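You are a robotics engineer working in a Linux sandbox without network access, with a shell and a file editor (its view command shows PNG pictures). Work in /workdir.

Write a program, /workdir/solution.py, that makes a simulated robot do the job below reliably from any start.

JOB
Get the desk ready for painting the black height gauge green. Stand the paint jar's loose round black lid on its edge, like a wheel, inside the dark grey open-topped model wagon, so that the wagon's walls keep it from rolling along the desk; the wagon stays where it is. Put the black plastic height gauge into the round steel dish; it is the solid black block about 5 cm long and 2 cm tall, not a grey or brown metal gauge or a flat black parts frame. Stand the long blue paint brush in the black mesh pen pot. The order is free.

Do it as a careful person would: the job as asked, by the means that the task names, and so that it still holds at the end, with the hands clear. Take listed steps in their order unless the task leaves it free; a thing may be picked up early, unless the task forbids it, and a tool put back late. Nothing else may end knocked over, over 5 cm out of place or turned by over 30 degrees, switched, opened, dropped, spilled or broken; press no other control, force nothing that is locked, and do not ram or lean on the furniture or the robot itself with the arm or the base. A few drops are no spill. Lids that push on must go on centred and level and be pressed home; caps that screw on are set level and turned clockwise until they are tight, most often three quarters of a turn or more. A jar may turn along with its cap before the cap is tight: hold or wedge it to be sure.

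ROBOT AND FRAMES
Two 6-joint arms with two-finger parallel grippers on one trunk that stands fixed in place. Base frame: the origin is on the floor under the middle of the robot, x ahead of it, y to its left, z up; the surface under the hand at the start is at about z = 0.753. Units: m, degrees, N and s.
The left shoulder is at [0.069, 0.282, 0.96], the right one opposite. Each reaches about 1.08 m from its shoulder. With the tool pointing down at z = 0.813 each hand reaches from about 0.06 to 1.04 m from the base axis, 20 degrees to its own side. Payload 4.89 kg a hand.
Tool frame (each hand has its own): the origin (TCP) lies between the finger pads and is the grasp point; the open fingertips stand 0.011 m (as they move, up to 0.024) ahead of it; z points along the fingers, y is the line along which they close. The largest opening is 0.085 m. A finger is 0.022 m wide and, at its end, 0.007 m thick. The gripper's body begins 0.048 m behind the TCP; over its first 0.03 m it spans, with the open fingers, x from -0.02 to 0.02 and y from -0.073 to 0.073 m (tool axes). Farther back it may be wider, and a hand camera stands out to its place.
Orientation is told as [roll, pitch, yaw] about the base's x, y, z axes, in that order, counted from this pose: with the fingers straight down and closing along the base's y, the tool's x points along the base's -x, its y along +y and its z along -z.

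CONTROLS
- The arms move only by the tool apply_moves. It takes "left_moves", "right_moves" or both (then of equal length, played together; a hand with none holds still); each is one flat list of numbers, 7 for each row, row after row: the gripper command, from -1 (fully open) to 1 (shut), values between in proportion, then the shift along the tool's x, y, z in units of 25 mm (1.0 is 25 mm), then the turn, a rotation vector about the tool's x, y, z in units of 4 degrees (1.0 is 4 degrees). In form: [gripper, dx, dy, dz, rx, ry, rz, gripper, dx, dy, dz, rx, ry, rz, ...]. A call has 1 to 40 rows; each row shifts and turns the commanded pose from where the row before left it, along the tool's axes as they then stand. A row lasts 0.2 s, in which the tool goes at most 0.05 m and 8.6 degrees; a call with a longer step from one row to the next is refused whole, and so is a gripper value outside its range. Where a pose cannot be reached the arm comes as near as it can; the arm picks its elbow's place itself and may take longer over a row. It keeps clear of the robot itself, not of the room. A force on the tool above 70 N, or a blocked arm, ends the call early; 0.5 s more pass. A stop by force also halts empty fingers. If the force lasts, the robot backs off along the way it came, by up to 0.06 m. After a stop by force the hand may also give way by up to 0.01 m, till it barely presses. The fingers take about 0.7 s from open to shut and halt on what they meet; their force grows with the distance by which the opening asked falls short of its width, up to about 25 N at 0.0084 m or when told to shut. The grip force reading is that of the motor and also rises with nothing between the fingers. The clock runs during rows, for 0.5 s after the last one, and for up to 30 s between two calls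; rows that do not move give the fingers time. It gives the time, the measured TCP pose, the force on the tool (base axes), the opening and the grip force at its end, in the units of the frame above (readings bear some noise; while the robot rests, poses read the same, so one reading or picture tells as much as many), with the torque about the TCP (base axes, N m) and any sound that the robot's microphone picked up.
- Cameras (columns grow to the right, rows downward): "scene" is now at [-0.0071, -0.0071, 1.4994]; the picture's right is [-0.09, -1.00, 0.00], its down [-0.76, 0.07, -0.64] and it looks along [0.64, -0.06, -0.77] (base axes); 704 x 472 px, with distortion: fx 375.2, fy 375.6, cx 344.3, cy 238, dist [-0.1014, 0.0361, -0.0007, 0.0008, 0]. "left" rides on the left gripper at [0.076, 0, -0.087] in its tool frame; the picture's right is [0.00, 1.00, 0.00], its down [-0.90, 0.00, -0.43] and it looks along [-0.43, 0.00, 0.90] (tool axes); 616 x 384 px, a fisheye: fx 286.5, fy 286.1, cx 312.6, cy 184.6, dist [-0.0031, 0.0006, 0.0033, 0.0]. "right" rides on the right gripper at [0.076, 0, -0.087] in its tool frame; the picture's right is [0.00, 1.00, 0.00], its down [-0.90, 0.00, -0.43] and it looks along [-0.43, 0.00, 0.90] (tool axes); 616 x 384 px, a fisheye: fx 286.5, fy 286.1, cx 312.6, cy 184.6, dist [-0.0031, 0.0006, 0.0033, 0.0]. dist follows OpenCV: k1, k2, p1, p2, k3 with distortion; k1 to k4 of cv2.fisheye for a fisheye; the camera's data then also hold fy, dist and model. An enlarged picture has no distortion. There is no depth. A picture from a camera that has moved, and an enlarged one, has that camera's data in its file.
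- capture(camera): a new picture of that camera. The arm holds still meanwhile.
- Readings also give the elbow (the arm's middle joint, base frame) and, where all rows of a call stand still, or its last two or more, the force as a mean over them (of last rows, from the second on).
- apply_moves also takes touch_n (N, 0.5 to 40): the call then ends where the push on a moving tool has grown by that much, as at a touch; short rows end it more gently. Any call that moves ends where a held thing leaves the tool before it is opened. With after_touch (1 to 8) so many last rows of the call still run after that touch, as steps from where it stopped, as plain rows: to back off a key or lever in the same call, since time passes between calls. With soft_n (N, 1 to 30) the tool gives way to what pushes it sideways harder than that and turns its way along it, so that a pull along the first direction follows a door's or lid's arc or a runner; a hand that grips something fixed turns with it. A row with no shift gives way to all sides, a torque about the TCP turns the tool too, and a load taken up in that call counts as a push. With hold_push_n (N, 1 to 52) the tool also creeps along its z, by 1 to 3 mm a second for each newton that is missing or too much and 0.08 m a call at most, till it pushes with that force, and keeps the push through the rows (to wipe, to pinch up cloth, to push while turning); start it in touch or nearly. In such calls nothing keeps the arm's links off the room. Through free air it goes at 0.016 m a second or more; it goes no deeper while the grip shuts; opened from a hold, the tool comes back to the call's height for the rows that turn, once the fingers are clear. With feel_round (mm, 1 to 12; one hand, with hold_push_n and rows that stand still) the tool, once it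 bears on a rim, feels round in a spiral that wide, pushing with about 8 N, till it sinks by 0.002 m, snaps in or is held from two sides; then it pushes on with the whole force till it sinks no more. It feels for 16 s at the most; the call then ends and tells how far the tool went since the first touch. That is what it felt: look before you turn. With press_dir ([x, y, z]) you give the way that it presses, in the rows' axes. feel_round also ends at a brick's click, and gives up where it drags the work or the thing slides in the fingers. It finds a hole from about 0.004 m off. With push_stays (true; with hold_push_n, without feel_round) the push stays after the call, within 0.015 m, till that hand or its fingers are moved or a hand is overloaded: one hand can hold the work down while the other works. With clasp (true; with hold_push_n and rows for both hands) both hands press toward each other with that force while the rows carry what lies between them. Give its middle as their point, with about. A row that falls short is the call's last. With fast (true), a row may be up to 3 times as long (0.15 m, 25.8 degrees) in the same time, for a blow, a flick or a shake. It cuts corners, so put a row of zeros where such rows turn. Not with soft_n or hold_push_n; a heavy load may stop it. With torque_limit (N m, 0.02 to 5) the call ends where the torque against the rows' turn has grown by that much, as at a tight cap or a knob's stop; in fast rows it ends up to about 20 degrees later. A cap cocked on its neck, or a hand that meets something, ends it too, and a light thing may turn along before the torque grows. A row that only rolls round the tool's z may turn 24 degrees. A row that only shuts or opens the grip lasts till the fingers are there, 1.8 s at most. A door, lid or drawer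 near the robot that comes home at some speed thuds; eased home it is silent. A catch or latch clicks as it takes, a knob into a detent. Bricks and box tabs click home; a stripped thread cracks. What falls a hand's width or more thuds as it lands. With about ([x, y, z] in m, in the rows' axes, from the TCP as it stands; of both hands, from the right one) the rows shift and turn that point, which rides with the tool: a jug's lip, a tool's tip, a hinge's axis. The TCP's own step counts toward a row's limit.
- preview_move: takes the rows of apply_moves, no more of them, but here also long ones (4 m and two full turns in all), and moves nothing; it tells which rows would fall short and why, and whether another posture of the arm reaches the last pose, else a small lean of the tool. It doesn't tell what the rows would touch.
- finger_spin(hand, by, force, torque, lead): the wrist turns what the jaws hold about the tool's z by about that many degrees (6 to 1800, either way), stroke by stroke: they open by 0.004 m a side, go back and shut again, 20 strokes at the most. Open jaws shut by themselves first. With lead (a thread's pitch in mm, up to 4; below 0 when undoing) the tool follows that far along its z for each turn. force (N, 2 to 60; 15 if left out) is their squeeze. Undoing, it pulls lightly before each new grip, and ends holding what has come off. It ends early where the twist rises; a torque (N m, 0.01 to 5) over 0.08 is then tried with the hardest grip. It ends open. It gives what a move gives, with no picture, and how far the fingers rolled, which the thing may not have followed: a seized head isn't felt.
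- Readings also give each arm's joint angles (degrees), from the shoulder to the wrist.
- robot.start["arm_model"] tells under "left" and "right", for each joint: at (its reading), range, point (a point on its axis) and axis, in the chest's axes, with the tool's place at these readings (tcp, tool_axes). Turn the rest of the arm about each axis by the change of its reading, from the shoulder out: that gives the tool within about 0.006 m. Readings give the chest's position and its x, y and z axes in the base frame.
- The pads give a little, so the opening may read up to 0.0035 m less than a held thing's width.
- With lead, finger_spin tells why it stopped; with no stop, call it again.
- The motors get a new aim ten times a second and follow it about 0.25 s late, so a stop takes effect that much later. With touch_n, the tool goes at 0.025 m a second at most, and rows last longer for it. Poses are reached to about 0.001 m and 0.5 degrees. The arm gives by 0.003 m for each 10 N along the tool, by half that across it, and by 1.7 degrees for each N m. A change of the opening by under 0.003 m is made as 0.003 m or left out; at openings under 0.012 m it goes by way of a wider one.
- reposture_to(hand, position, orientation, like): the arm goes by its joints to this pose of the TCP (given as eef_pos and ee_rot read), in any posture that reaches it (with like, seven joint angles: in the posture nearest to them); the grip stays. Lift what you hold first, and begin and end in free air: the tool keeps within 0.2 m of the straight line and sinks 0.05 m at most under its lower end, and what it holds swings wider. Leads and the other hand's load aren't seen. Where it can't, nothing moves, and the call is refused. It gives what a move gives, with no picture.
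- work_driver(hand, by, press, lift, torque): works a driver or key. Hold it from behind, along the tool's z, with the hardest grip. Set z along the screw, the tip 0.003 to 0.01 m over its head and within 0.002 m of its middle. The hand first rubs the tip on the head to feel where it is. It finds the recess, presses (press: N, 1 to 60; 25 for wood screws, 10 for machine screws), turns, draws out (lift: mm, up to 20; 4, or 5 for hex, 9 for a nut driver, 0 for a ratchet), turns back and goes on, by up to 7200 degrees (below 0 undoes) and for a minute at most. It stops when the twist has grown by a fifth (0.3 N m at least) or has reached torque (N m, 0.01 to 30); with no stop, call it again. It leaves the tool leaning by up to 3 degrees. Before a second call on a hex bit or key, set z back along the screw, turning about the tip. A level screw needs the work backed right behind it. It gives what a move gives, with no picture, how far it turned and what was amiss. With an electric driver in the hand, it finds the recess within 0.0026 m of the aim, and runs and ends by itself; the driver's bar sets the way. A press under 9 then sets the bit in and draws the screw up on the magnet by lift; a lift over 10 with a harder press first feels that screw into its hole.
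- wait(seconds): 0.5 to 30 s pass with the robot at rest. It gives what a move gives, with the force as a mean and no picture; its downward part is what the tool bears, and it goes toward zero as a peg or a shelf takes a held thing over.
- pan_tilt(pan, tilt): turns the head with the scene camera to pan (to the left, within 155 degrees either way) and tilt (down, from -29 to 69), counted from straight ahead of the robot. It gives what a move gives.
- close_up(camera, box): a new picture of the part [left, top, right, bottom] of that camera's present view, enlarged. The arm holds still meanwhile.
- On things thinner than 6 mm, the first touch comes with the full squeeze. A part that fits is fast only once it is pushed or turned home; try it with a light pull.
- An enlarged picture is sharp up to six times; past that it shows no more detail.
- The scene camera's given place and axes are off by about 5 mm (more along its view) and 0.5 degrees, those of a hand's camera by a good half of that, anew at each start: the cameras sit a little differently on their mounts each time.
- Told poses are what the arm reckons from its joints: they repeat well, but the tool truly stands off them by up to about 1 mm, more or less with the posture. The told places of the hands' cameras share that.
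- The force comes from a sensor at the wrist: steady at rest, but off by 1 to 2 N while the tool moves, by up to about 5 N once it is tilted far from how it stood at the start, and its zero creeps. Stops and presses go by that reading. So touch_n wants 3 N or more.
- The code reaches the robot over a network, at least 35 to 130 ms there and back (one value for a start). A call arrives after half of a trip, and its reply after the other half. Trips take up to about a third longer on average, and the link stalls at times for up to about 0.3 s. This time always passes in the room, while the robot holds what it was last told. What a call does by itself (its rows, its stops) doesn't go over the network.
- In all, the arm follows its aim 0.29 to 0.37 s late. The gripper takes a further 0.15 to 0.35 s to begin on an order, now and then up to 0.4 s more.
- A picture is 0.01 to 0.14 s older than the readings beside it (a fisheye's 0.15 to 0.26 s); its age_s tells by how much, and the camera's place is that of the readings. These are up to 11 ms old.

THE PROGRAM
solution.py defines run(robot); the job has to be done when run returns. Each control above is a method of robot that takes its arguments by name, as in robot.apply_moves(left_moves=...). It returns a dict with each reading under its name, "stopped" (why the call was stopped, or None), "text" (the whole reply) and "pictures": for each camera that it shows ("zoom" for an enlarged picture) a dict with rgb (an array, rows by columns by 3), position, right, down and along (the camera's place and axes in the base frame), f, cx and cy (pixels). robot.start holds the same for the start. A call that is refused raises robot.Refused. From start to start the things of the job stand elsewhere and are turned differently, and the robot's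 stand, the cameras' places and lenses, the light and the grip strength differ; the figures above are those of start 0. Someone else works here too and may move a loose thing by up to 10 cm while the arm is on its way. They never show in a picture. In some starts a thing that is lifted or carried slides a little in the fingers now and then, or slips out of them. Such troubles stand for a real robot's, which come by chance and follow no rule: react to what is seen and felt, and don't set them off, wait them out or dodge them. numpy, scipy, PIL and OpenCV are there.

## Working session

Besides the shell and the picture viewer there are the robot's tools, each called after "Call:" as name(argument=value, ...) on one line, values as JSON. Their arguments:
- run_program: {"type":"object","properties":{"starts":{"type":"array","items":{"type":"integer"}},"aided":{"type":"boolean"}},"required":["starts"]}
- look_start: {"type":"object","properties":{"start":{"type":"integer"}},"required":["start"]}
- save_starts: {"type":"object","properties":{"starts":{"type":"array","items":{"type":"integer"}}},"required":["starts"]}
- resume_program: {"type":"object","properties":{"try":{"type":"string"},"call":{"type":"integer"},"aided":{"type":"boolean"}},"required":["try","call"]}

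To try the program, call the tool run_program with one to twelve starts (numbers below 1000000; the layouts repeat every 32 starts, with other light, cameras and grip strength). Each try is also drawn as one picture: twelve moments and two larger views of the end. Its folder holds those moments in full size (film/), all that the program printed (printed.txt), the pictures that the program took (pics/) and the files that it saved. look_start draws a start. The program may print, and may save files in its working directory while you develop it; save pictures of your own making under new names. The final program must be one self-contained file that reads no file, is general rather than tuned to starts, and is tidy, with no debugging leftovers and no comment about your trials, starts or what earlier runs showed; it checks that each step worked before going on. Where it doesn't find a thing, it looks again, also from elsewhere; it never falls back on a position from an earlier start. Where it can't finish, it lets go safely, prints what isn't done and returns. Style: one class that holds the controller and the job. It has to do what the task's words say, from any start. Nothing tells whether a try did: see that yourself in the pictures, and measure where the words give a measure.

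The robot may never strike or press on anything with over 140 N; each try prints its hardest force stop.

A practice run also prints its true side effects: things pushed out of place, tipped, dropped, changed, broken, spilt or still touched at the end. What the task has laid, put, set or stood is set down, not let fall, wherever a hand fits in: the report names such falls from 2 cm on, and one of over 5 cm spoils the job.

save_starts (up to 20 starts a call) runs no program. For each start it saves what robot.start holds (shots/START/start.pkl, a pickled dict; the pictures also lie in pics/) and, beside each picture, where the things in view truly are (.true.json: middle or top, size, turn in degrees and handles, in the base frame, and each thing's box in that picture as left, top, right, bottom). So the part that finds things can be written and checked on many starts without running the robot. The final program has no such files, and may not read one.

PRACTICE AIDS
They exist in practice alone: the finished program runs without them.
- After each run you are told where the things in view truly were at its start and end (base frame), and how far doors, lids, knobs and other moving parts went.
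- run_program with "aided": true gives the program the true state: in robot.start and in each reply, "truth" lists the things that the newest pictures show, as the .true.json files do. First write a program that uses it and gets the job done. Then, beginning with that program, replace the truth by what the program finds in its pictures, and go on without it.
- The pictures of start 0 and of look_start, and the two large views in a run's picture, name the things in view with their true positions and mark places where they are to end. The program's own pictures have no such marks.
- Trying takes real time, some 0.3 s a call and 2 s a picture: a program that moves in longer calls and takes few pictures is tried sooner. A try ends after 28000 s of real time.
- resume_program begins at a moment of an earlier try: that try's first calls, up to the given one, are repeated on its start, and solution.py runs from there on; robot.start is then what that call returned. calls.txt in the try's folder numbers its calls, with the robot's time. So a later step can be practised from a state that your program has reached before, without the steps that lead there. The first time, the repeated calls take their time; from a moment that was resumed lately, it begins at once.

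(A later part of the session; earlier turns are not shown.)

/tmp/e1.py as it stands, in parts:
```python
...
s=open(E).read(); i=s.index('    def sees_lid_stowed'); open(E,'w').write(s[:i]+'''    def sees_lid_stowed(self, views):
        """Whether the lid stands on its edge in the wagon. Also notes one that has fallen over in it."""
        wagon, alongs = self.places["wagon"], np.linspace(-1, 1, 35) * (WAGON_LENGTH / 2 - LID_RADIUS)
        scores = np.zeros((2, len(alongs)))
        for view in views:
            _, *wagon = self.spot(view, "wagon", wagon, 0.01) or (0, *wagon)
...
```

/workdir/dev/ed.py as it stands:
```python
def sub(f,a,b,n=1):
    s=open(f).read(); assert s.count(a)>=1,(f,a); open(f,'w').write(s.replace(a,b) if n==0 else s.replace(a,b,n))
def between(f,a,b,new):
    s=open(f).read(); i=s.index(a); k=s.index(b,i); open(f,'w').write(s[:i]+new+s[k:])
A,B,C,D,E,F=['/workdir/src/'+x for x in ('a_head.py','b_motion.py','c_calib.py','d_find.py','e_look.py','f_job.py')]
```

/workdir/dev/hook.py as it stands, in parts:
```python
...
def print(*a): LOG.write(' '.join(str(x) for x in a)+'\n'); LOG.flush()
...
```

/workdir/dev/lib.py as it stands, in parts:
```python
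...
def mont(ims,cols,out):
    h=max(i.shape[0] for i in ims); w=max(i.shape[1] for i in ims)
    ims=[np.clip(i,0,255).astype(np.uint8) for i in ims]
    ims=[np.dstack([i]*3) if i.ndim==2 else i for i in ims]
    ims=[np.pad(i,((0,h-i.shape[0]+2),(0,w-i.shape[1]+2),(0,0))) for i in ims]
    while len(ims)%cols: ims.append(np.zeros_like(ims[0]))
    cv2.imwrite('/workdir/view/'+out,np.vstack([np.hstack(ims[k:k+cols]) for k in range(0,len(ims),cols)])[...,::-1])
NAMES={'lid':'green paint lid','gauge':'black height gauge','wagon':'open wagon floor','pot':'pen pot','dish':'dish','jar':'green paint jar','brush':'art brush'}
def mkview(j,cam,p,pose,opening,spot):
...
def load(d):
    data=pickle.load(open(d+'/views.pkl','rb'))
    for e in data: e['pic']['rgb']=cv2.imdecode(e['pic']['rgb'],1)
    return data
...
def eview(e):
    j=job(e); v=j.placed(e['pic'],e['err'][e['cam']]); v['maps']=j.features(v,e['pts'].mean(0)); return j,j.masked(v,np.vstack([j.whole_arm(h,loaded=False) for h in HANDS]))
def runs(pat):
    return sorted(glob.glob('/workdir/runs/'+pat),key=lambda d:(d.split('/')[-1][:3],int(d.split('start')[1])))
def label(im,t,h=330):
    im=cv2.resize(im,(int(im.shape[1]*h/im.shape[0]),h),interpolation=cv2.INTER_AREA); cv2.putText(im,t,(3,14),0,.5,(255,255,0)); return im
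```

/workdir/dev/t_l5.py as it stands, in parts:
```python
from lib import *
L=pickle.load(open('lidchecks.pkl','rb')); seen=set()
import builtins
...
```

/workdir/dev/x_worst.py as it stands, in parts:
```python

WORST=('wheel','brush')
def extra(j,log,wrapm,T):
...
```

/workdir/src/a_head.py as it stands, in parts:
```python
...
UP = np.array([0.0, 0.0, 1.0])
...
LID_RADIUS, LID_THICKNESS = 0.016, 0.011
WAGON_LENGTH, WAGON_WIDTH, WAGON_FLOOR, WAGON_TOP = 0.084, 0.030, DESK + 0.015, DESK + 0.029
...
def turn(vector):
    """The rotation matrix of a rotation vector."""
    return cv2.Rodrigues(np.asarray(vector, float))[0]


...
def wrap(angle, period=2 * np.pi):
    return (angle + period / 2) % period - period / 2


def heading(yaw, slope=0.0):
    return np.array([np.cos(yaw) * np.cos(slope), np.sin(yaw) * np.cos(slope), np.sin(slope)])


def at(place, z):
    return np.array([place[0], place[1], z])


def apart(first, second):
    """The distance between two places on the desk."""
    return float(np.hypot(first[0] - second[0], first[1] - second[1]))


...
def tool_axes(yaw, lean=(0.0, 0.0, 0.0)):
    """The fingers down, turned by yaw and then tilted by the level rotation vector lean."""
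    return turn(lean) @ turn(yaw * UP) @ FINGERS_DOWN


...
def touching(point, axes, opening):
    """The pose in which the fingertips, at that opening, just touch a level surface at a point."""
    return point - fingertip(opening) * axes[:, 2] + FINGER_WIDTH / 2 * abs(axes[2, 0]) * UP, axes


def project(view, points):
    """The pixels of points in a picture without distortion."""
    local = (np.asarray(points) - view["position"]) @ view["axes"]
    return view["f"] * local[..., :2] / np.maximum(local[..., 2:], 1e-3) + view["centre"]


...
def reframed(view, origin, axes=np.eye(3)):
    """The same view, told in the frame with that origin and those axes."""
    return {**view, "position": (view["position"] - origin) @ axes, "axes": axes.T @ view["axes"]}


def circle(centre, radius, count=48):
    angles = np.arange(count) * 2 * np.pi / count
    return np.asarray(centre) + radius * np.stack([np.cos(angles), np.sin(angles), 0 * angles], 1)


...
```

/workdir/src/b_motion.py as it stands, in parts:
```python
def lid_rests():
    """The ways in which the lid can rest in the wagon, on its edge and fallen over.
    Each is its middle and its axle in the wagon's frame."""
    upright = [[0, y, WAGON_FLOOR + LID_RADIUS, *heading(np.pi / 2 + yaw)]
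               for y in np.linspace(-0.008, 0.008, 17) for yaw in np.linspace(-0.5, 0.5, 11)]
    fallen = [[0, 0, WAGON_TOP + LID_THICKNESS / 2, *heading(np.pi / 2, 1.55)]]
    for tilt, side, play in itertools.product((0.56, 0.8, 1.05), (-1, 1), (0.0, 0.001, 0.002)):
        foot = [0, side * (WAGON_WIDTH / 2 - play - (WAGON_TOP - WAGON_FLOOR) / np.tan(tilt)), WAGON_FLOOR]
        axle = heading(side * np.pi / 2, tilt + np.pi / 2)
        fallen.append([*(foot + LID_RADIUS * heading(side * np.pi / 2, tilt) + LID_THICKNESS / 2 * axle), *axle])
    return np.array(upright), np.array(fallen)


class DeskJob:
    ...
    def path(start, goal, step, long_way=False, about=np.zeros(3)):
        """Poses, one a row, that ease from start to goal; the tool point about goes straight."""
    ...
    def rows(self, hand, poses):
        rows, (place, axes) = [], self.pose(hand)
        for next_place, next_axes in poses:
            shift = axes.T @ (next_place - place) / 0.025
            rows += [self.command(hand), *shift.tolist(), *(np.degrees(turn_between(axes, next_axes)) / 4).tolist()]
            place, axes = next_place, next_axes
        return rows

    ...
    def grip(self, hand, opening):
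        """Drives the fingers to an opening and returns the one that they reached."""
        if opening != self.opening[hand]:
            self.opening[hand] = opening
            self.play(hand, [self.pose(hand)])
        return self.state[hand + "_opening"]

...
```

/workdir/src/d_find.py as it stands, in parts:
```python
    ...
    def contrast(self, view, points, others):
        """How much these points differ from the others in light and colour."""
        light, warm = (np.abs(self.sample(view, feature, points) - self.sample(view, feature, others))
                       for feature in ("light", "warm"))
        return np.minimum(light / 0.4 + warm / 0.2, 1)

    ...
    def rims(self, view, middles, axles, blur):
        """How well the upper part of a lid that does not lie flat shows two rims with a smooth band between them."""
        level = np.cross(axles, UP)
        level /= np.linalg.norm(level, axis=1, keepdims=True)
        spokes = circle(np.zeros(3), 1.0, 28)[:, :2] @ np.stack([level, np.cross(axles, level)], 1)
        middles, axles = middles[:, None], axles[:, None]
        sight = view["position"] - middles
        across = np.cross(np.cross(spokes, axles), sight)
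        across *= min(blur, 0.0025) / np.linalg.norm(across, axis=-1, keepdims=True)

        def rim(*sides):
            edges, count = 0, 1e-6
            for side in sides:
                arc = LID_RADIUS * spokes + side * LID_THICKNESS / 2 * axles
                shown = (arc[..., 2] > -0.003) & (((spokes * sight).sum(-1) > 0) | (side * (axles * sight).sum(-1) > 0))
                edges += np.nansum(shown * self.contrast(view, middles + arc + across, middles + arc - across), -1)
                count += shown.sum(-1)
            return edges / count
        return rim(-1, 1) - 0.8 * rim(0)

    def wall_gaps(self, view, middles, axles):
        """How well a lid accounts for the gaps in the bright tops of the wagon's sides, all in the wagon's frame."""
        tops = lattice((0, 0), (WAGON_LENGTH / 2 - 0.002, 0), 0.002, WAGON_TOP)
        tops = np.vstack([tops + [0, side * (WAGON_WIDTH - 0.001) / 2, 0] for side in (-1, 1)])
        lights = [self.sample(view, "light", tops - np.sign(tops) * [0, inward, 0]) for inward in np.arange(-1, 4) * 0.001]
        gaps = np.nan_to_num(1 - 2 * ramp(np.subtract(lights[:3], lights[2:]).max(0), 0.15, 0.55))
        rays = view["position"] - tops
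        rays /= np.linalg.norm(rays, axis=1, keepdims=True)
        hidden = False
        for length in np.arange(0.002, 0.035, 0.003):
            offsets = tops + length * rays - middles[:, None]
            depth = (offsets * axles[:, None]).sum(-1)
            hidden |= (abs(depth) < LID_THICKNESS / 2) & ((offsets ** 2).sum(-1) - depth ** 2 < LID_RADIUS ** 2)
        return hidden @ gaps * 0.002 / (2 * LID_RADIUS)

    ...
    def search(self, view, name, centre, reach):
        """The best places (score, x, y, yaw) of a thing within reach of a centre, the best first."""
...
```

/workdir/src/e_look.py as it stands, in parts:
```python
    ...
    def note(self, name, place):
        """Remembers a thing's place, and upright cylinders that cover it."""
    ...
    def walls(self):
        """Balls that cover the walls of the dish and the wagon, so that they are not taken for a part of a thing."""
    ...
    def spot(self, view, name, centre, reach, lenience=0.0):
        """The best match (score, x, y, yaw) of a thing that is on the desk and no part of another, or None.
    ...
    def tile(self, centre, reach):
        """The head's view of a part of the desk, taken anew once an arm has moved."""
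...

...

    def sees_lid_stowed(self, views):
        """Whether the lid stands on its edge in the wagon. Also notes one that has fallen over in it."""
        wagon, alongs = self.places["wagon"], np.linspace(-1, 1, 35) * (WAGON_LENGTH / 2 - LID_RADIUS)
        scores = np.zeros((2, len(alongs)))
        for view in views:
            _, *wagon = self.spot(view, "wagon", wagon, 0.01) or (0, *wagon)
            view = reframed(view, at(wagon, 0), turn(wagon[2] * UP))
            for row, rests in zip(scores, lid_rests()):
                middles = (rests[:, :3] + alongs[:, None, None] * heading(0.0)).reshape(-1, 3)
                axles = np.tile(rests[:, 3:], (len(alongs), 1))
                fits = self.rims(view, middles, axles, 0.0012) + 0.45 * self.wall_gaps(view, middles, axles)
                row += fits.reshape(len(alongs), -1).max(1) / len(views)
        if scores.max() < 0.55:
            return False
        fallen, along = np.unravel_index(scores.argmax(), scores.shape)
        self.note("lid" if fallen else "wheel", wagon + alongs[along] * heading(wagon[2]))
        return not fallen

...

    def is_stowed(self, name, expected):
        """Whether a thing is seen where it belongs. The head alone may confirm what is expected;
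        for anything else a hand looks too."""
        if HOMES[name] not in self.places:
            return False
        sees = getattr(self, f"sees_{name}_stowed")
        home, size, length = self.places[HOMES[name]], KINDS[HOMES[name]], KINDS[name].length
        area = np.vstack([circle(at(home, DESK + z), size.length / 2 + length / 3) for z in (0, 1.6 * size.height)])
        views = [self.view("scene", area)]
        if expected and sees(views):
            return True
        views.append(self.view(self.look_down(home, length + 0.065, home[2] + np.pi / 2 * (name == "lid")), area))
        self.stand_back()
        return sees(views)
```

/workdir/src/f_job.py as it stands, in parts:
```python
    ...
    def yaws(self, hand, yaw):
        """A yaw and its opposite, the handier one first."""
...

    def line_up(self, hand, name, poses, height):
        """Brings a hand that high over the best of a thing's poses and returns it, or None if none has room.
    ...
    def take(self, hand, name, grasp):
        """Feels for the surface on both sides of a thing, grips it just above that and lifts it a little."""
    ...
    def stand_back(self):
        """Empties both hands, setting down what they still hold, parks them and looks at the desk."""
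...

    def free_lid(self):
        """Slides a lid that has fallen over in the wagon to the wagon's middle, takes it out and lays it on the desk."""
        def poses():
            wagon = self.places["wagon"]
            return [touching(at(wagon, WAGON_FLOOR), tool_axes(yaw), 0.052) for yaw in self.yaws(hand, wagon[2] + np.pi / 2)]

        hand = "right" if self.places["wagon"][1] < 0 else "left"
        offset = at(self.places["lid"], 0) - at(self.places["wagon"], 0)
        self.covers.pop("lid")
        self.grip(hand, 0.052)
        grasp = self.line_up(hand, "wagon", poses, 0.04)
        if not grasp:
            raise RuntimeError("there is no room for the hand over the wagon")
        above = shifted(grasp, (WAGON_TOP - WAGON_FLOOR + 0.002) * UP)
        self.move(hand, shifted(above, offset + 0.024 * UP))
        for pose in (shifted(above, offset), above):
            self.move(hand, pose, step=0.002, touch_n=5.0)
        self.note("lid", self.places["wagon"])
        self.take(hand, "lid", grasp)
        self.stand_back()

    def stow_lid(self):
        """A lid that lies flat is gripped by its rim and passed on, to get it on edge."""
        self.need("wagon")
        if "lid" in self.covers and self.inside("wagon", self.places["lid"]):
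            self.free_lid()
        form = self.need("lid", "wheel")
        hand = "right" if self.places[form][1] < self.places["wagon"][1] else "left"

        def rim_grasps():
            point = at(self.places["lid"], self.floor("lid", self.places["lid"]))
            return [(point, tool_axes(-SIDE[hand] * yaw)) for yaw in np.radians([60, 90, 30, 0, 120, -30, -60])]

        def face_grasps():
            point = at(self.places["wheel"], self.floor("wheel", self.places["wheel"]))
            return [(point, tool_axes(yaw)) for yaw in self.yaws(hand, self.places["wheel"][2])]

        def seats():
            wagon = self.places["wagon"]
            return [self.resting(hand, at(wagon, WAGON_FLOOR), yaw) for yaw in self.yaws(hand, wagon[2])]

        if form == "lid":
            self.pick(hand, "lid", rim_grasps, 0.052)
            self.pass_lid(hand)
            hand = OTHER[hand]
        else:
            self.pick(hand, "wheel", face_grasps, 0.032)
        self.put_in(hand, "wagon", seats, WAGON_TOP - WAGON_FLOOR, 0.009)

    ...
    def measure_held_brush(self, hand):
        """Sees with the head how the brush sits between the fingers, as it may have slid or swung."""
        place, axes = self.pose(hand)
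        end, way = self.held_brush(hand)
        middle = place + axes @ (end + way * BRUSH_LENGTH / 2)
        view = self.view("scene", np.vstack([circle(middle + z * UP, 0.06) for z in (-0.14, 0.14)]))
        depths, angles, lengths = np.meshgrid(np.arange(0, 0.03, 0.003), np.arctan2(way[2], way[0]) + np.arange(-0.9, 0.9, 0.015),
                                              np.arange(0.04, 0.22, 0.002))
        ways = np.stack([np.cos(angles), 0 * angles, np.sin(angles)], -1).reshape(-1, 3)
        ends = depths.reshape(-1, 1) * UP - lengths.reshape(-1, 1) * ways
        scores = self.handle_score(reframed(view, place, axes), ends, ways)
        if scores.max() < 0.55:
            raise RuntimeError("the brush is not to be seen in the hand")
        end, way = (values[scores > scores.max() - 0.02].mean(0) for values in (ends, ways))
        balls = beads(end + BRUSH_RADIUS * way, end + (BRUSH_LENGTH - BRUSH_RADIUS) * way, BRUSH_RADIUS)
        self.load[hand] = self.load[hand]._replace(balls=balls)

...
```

```bash
cd /workdir/dev && cat > mk_lc.py <<'EOF'
from lib import *
# all lid checks: lists of views
out=[]
for d in runs('01[0-9]_start*')+runs('02[0-9]_start*'):
    if not os.path.exists(d+'/views.pkl'): continue
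    data=load(d); seen=set(); prev=None
    for e in data:
        w=e['places'].get('wagon')
        if not ('sees_lid_stowed' in e['stack'] or 'is_stowed' in e['stack'] and w is not None and apart(e['pts'].mean(0),w)<0.005): continue
        t=e['truth']['green paint lid']
        if e['cam']=='scene': out.append([d.split('/')[-1].replace('start',''),[e]])
        else: out[-1][1].append(e)
res=[];seen=set()
for n,es in sorted(out,key=lambda o:-len(o[1])):
    t=es[0]['truth']['green paint lid']; k=(n,t['tilt']//3,round(t['centre'][0],2))
    if k not in seen: seen.add(k); res.append((n,es))
pickle.dump(res,open('lidchecks.pkl','wb')); print(len(res))
EOF
python3 mk_lc.py; cat > t_l7.py <<'EOF'
from lib import *
L=pickle.load(open('lidchecks.pkl','rb')); ims=[]
for n,es in L:
    if n[:3]!='014' or len(es)<2: continue
    for e in es:
        j,v=eview(e); w=j.places['wagon']; m=j.search(v,'wagon',w,0.01)[0]; t=e['truth']['open wagon floor']
        print(n,e['cam'],np.round(m[0],2),np.round((np.array(m[1:3])-t['top'][:2])*1e3,1),np.round(np.degrees(wrap(m[3]-np.radians(t['yaw']),np.pi))),end='  ')
        ims.append(label((255*(e['pic']['rgb']/255.)**0.6).astype(np.uint8),n+' '+e['cam'],300))
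    print()
mont(ims,4,'s.png')
EOF
python3 t_l7.py
```

```text
39
014_33 scene 0.88 [-2.4  0.4] 0.0  014_33 left 0.84 [-0.4  0.4] 1.0  
014_35 scene 0.91 [-2.5 -0.4] 0.0  014_35 left 0.85 [-0.3 -1.4] -0.0  
014_36 scene 0.88 [ 1.1 -1. ] -0.0  014_36 right 0.8 [ 1.4 -0.7] -1.0  
014_39 scene 0.87 [1.7 1.4] 0.0  014_39 left 0.87 [1.4 0.4] -0.0  
014_41 scene 0.7 [ 0.8 -0.2] 0.0  014_41 left 0.61 [-0.5  3.5] 0.0  
014_47 scene 0.9 [-1.4 -1.7] -0.0  014_47 left 0.86 [0.3 2. ] 0.0  
```

View /workdir/view/s.png

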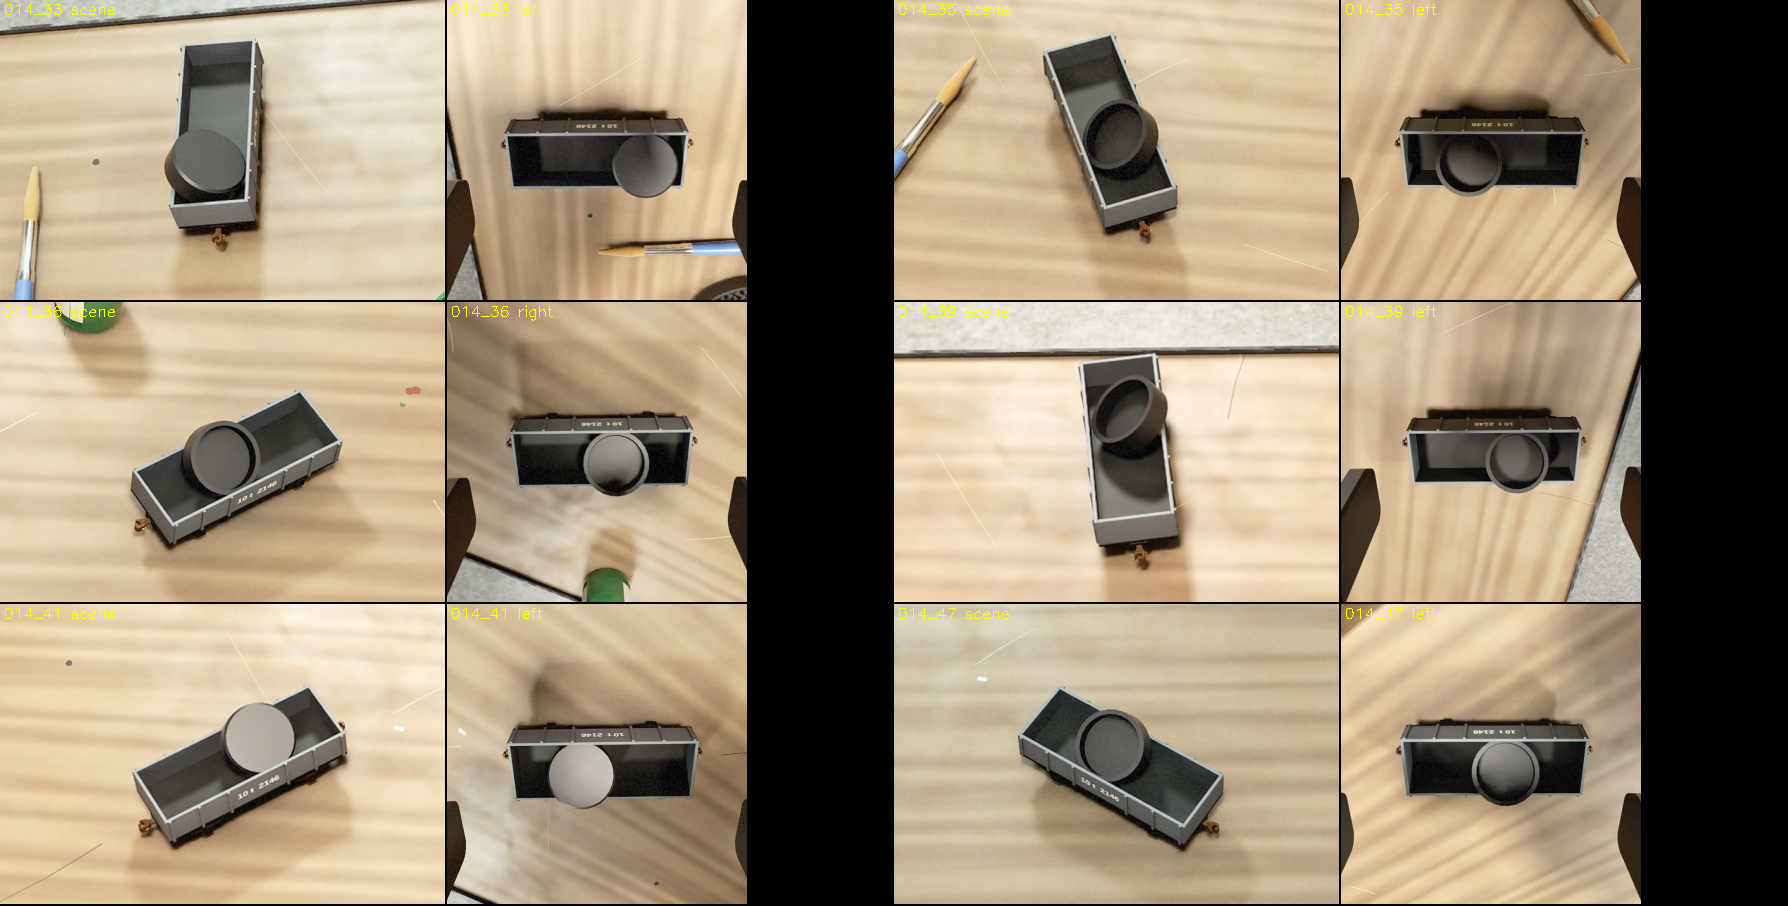

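```bash
cd /workdir && cat > /tmp/e4.py <<'EOF'
exec(open('/workdir/dev/ed.py').read())
between(D,'''        across *= min(blur, 0.0025) / np.linalg.norm(across, axis=-1, keepdims=True)

        def rim(*sides):''','''    def wall_gaps''','''        across /= np.linalg.norm(across, axis=-1, keepdims=True)
        step, facing = min(blur, 0.0025) * across, (spokes * sight).sum(-1) > 0
        weights = {side: facing | (side * (axles * sight).sum(-1) > 0) for side in (-1, 1)}
        weights[0] = -1.6 * facing * (abs((across * axles).sum(-1)) > 0.5)
        edges = count = 0
        for side, weight in weights.items():
            arc = LID_RADIUS * spokes + side * LID_THICKNESS / 2 * axles
            weight = weight * (arc[..., 2] > -0.003)
            edges += np.nansum(weight * self.contrast(view, middles + arc + step, middles + arc - step), -1)
            count += (weight > 0).sum(-1)
        return edges / np.maximum(count, 1)

''')
sub(E,'''self.spot(view, "wagon", wagon, 0.01) or''','''self.spot(view, "wagon", wagon, 0.01, lenience=0.15) or''')
EOF
python3 /tmp/e4.py; cd dev; cat > t_l8.py <<'EOF'
from lib import *
L=pickle.load(open('lidchecks.pkl','rb')); rows=[]
def sc(j,view):
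    wagon, alongs = j.places["wagon"], np.linspace(-1, 1, 35) * (WAGON_LENGTH / 2 - LID_RADIUS); out=[]
    _, *wagon = j.spot(view, "wagon", wagon, 0.01, lenience=0.15) or (0, *wagon)
    view = reframed(view, at(wagon, 0), turn(wagon[2] * UP))
    for rests in lid_rests():
        middles = (rests[:, :3] + alongs[:, None, None] * heading(0.0)).reshape(-1, 3)
        axles = np.tile(rests[:, 3:], (len(alongs), 1))
        fits = j.rims(view, middles, axles, 0.0012) + 0.45 * j.wall_gaps(view, middles, axles)
        out.append(fits.reshape(len(alongs), -1).max(1))
    return np.array(out)
for n,es in L:
    t=es[0]['truth']['green paint lid']; S=[sc(*eview(e)) for e in es]
    rows.append('%-5s %d %-7s '%({90:'up',0:'empty',180:'empty'}.get(t['tilt'],'LEAN'),len(es),n)+' | '.join('%.2f %.2f'%tuple(s.max(1)) for s in S+[np.mean(S,0)]*(len(S)>1)))
rows.sort()
for k in range(0,len(rows),2): print('%-60s %s'%(rows[k],rows[k+1] if k+1<len(rows) else ''))
EOF
python3 t_l8.py
```

```text
LEAN  1 013_41  0.71 1.00                                    LEAN  2 010_15  0.56 0.97 | 0.49 0.92 | 0.48 0.76
LEAN  2 013_35  0.58 1.02 | 0.59 0.86 | 0.59 0.93            LEAN  2 013_39  0.77 1.08 | 0.44 0.22 | 0.51 0.61
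LEAN  2 014_33  0.72 1.07 | 0.89 1.36 | 0.80 1.19            LEAN  2 014_35  0.51 0.82 | 0.68 1.00 | 0.57 0.91
LEAN  2 014_36  0.70 1.21 | 0.77 1.24 | 0.72 1.21            LEAN  2 014_39  0.66 1.10 | 0.71 1.22 | 0.56 1.13
LEAN  2 014_41  0.82 1.31 | 0.85 1.32 | 0.77 1.15            LEAN  2 014_47  0.63 1.09 | 0.67 1.19 | 0.63 1.13
empty 1 013_44  0.77 0.13                                    empty 2 012_5   0.44 0.09 | 0.50 0.36 | 0.45 0.20
empty 2 012_5   0.46 0.10 | 0.52 0.41 | 0.45 0.20            empty 2 012_8   0.40 0.26 | 0.43 0.44 | 0.35 0.35
empty 2 013_32  0.53 0.12 | 0.43 0.15 | 0.42 0.11            up    1 010_1   0.82 0.28
up    1 010_12  0.82 0.33                                    up    1 010_13  1.03 1.17
up    1 010_14  1.17 1.17                                    up    1 010_16  0.81 0.34
up    1 010_17  0.98 0.91                                    up    1 010_18  1.14 1.17
up    1 010_19  0.95 0.73                                    up    1 010_2   0.88 0.25
up    1 010_6   1.13 1.13                                    up    1 012_0   0.88 0.29
up    1 012_10  0.86 0.25                                    up    1 012_3   0.80 0.17
up    1 012_4   0.80 0.44                                    up    1 012_5   0.85 0.16
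up    1 012_7   0.89 0.18                                    up    1 012_7   0.90 0.16
up    1 012_8   0.94 0.68                                    up    1 012_9   1.04 0.94
up    1 013_36  0.82 0.54                                    up    1 014_36  0.85 0.45
up    1 014_39  0.93 0.11                                    up    1 014_47  0.70 0.56
up    2 010_11  0.98 1.17 | 0.50 0.43 | 0.70 0.78            
```

```bash
cd /workdir && python3 - <<'EOF'
exec(open('/workdir/dev/ed.py').read())
sub(B,"(0.56, 0.8, 1.05)","(0.56, 0.7)")
sub(E,"home[2] + np.pi / 2 * (name == \"lid\")","np.arctan2(home[1], home[0]) + np.pi / 2")
sub(E,"for anything else a hand looks too.","for anything else a hand looks too, across the head's line of sight.")
EOF
cd dev; python3 t_l8.py | grep -E "010_(13|14|18|6|11|17)|012_9|LEAN"; sed -i 's/(0.56, 0.7)/(0.56,)/' ../src/b_motion.py;  python3 t_l8.py | grep -E "010_(13|14|18|6|11|17)|012_9|LEAN"
```

```text
LEAN  1 013_41  0.71 1.00                                    LEAN  2 010_15  0.56 0.97 | 0.49 0.92 | 0.48 0.76
LEAN  2 013_35  0.58 1.02 | 0.59 0.86 | 0.59 0.93            LEAN  2 013_39  0.77 1.08 | 0.44 0.22 | 0.51 0.61
LEAN  2 014_33  0.72 1.07 | 0.89 1.36 | 0.80 1.19            LEAN  2 014_35  0.51 0.82 | 0.68 1.00 | 0.57 0.91
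LEAN  2 014_36  0.70 1.21 | 0.77 1.24 | 0.72 1.21            LEAN  2 014_39  0.66 1.10 | 0.71 1.22 | 0.56 1.13
LEAN  2 014_41  0.82 1.31 | 0.85 1.32 | 0.77 1.15            LEAN  2 014_47  0.63 1.09 | 0.67 1.19 | 0.63 1.13
up    1 010_12  0.82 0.23                                    up    1 010_13  1.03 1.17
up    1 010_14  1.17 1.17                                    up    1 010_16  0.81 0.34
up    1 010_17  0.98 0.91                                    up    1 010_18  1.14 1.17
up    1 010_6   1.13 1.13                                    up    1 012_0   0.88 0.29
up    1 012_8   0.94 0.68                                    up    1 012_9   1.04 0.94
up    2 010_11  0.98 1.17 | 0.50 0.43 | 0.70 0.78            
LEAN  1 013_41  0.71 1.00                                    LEAN  2 010_15  0.56 0.97 | 0.49 0.92 | 0.48 0.76
LEAN  2 013_35  0.58 1.02 | 0.59 0.86 | 0.59 0.93            LEAN  2 013_39  0.77 1.08 | 0.44 0.22 | 0.51 0.61
LEAN  2 014_33  0.72 1.07 | 0.89 1.36 | 0.80 1.19            LEAN  2 014_35  0.51 0.82 | 0.68 1.00 | 0.57 0.91
LEAN  2 014_36  0.70 1.21 | 0.77 1.24 | 0.72 1.21            LEAN  2 014_39  0.66 1.10 | 0.71 1.22 | 0.56 1.13
LEAN  2 014_41  0.82 1.31 | 0.85 1.32 | 0.77 1.15            LEAN  2 014_47  0.63 1.09 | 0.67 1.19 | 0.63 1.13
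up    1 010_12  0.82 0.23                                    up    1 010_13  1.03 1.17
up    1 010_14  1.17 1.17                                    up    1 010_16  0.81 0.34
up    1 010_17  0.98 0.91                                    up    1 010_18  1.14 1.17
up    1 010_6   1.13 1.13                                    up    1 012_0   0.88 0.29
up    1 012_8   0.94 0.68                                    up    1 012_9   1.04 0.94
up    2 010_11  0.98 1.17 | 0.50 0.43 | 0.70 0.78            
```

```bash
cd /workdir/dev; cat > t_l9.py <<'EOF'
from lib import *
L=pickle.load(open('lidchecks.pkl','rb')); ims=[]
for n,es in L:
    if n not in('010_13','010_14','010_18','010_6','014_41'): continue
    j,v=eview(es[0]); wagon, alongs = j.places["wagon"], np.linspace(-1, 1, 35) * (WAGON_LENGTH / 2 - LID_RADIUS)
    _, *wagon = j.spot(v, "wagon", wagon, 0.01, lenience=0.15) or (0, *wagon)
    view = reframed(v, at(wagon, 0), turn(wagon[2] * UP))
    for rests in lid_rests():
        middles = (rests[:, :3] + alongs[:, None, None] * heading(0.0)).reshape(-1, 3)
        axles = np.tile(rests[:, 3:], (len(alongs), 1))
        r,g=j.rims(view, middles, axles, 0.0012),j.wall_gaps(view, middles, axles); k=(r+0.45*g).argmax()
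        print(n,'%.2f %.2f'%(r[k],g[k]),np.round(middles[k]*1e3),np.round(axles[k],2))
        im=(255*(v['rgb']/255.)**0.5).astype(np.uint8).copy(); a=axles[k]; l=np.cross(a,UP); l/=np.linalg.norm(l); sp=circle(np.zeros(3),1,28)[:,:2]@np.stack([l,np.cross(a,l)])
        for s in(-1,1):
            for p in project(view,middles[k]+0.016*sp+s*0.0055*a): cv2.circle(im,tuple(p.astype(int)),1,(255,0,0) if s>0 else (0,255,0),-1)
        x,y=project(view,middles[k]).astype(int); ims.append(label(im[max(y-130,0):y+130,max(x-130,0):x+130].copy(),n,300))
mont(ims,5,'s.png')
EOF
python3 t_l9.py
```

```text
014_41 0.48 0.75 [ -8.  -1. 781.] [-0.1  1.   0. ]
014_41 0.97 0.75 [ -9.  -1. 778.] [-0.    0.53  0.85]
010_6 0.83 0.69 [ -2.   1. 781.] [0. 1. 0.]
010_6 0.84 0.62 [ -2.  -1. 778.] [-0.    0.53  0.85]
010_13 0.69 0.76 [  3.   0. 781.] [-0.1  1.   0. ]
010_13 0.85 0.70 [  3.  -3. 778.] [-0.    0.53  0.85]
010_14 0.81 0.81 [  0.  -1. 781.] [0. 1. 0.]
010_14 0.86 0.69 [ -2.  -1. 778.] [-0.    0.53  0.85]
010_18 0.80 0.74 [  0.   1. 781.] [0. 1. 0.]
010_18 0.86 0.69 [  0.  -1. 778.] [-0.    0.53  0.85]
```

View /workdir/view/s.png

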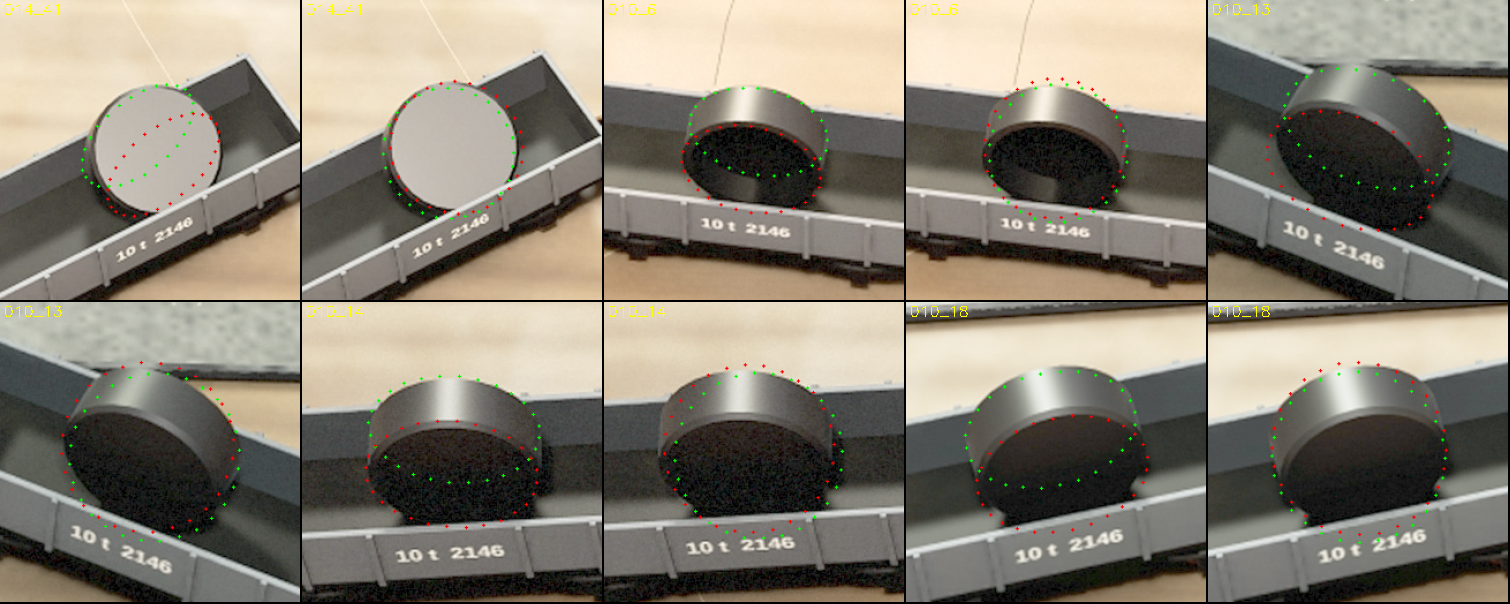

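```bash
cd /workdir && cat > /tmp/e5.py <<'EOF'
exec(open('/workdir/dev/ed.py').read())
sub(B,"(0.56,)","(0.56, 0.8)")
sub(E,"scores.max() < 0.55:\n            return False\n        fallen","scores.max() < 0.66:\n            return False\n        fallen")
between(F,'    def free_lid','    def stow_lid','''    def free_lid(self):
        """Takes a lid that has fallen over out of the wagon and lays it on the desk.
        Where an end wall leaves no room for a finger, the lid is gripped above the walls."""
        def poses():
            wagon = self.places["wagon"]
            point = at(wagon[:2] + offset, WAGON_FLOOR if np.linalg.norm(offset) < 0.009 else WAGON_TOP + 0.005)
            return [touching(point, tool_axes(yaw), 0.044) for yaw in self.yaws(hand, wagon[2] + np.pi / 2)]

        hand = "right" if self.places["wagon"][1] < 0 else "left"
        offset = self.places["lid"][:2] - self.places["wagon"][:2]
        self.covers.pop("lid")
        self.grip(hand, 0.044)
        grasp = self.line_up(hand, "wagon", poses, 0.035)
        if not grasp:
            raise RuntimeError("there is no room for the hand over the wagon")
        self.note("lid", self.places["wagon"] + [*offset, 0])
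        self.take(hand, "lid", grasp)
        self.stand_back()

''')
W='/workdir/dev/x_worst.py'
sub(W,"WORST=('wheel','brush')","WORST=('wheel',)")
s=open(W).read(); open(W,'w').write(s+'''    st=j.is_stowed; j.is_stowed=lambda name,expected: st(name,False)
''')
EOF
python3 /tmp/e5.py && ./build.sh "dev/hook.py dev/x_worst.py"; grep -n "def resting" -A8 src/f_job.py
```

```text
 1507  9634 84129 solution.py
91:    def resting(self, hand, point, yaw):
92-        """The pose, at that yaw, in which the load rests level on a surface at a point."""
93-        name, balls = self.load[hand]
94-        way = balls[-1] - balls[0]
95-        pitch = turn([0, np.arctan(way[2] / way[0]) if name == "brush" else 0.0, 0])
96-        return point + ((pitch @ balls[0, :3])[2] + KINDS[name].height / 2) * UP, tool_axes(yaw) @ pitch
97-
98-    def set_down(self, hand, goal, early):
99-        """Lowers the load until it stands, which may be up to early above the pose."""
```

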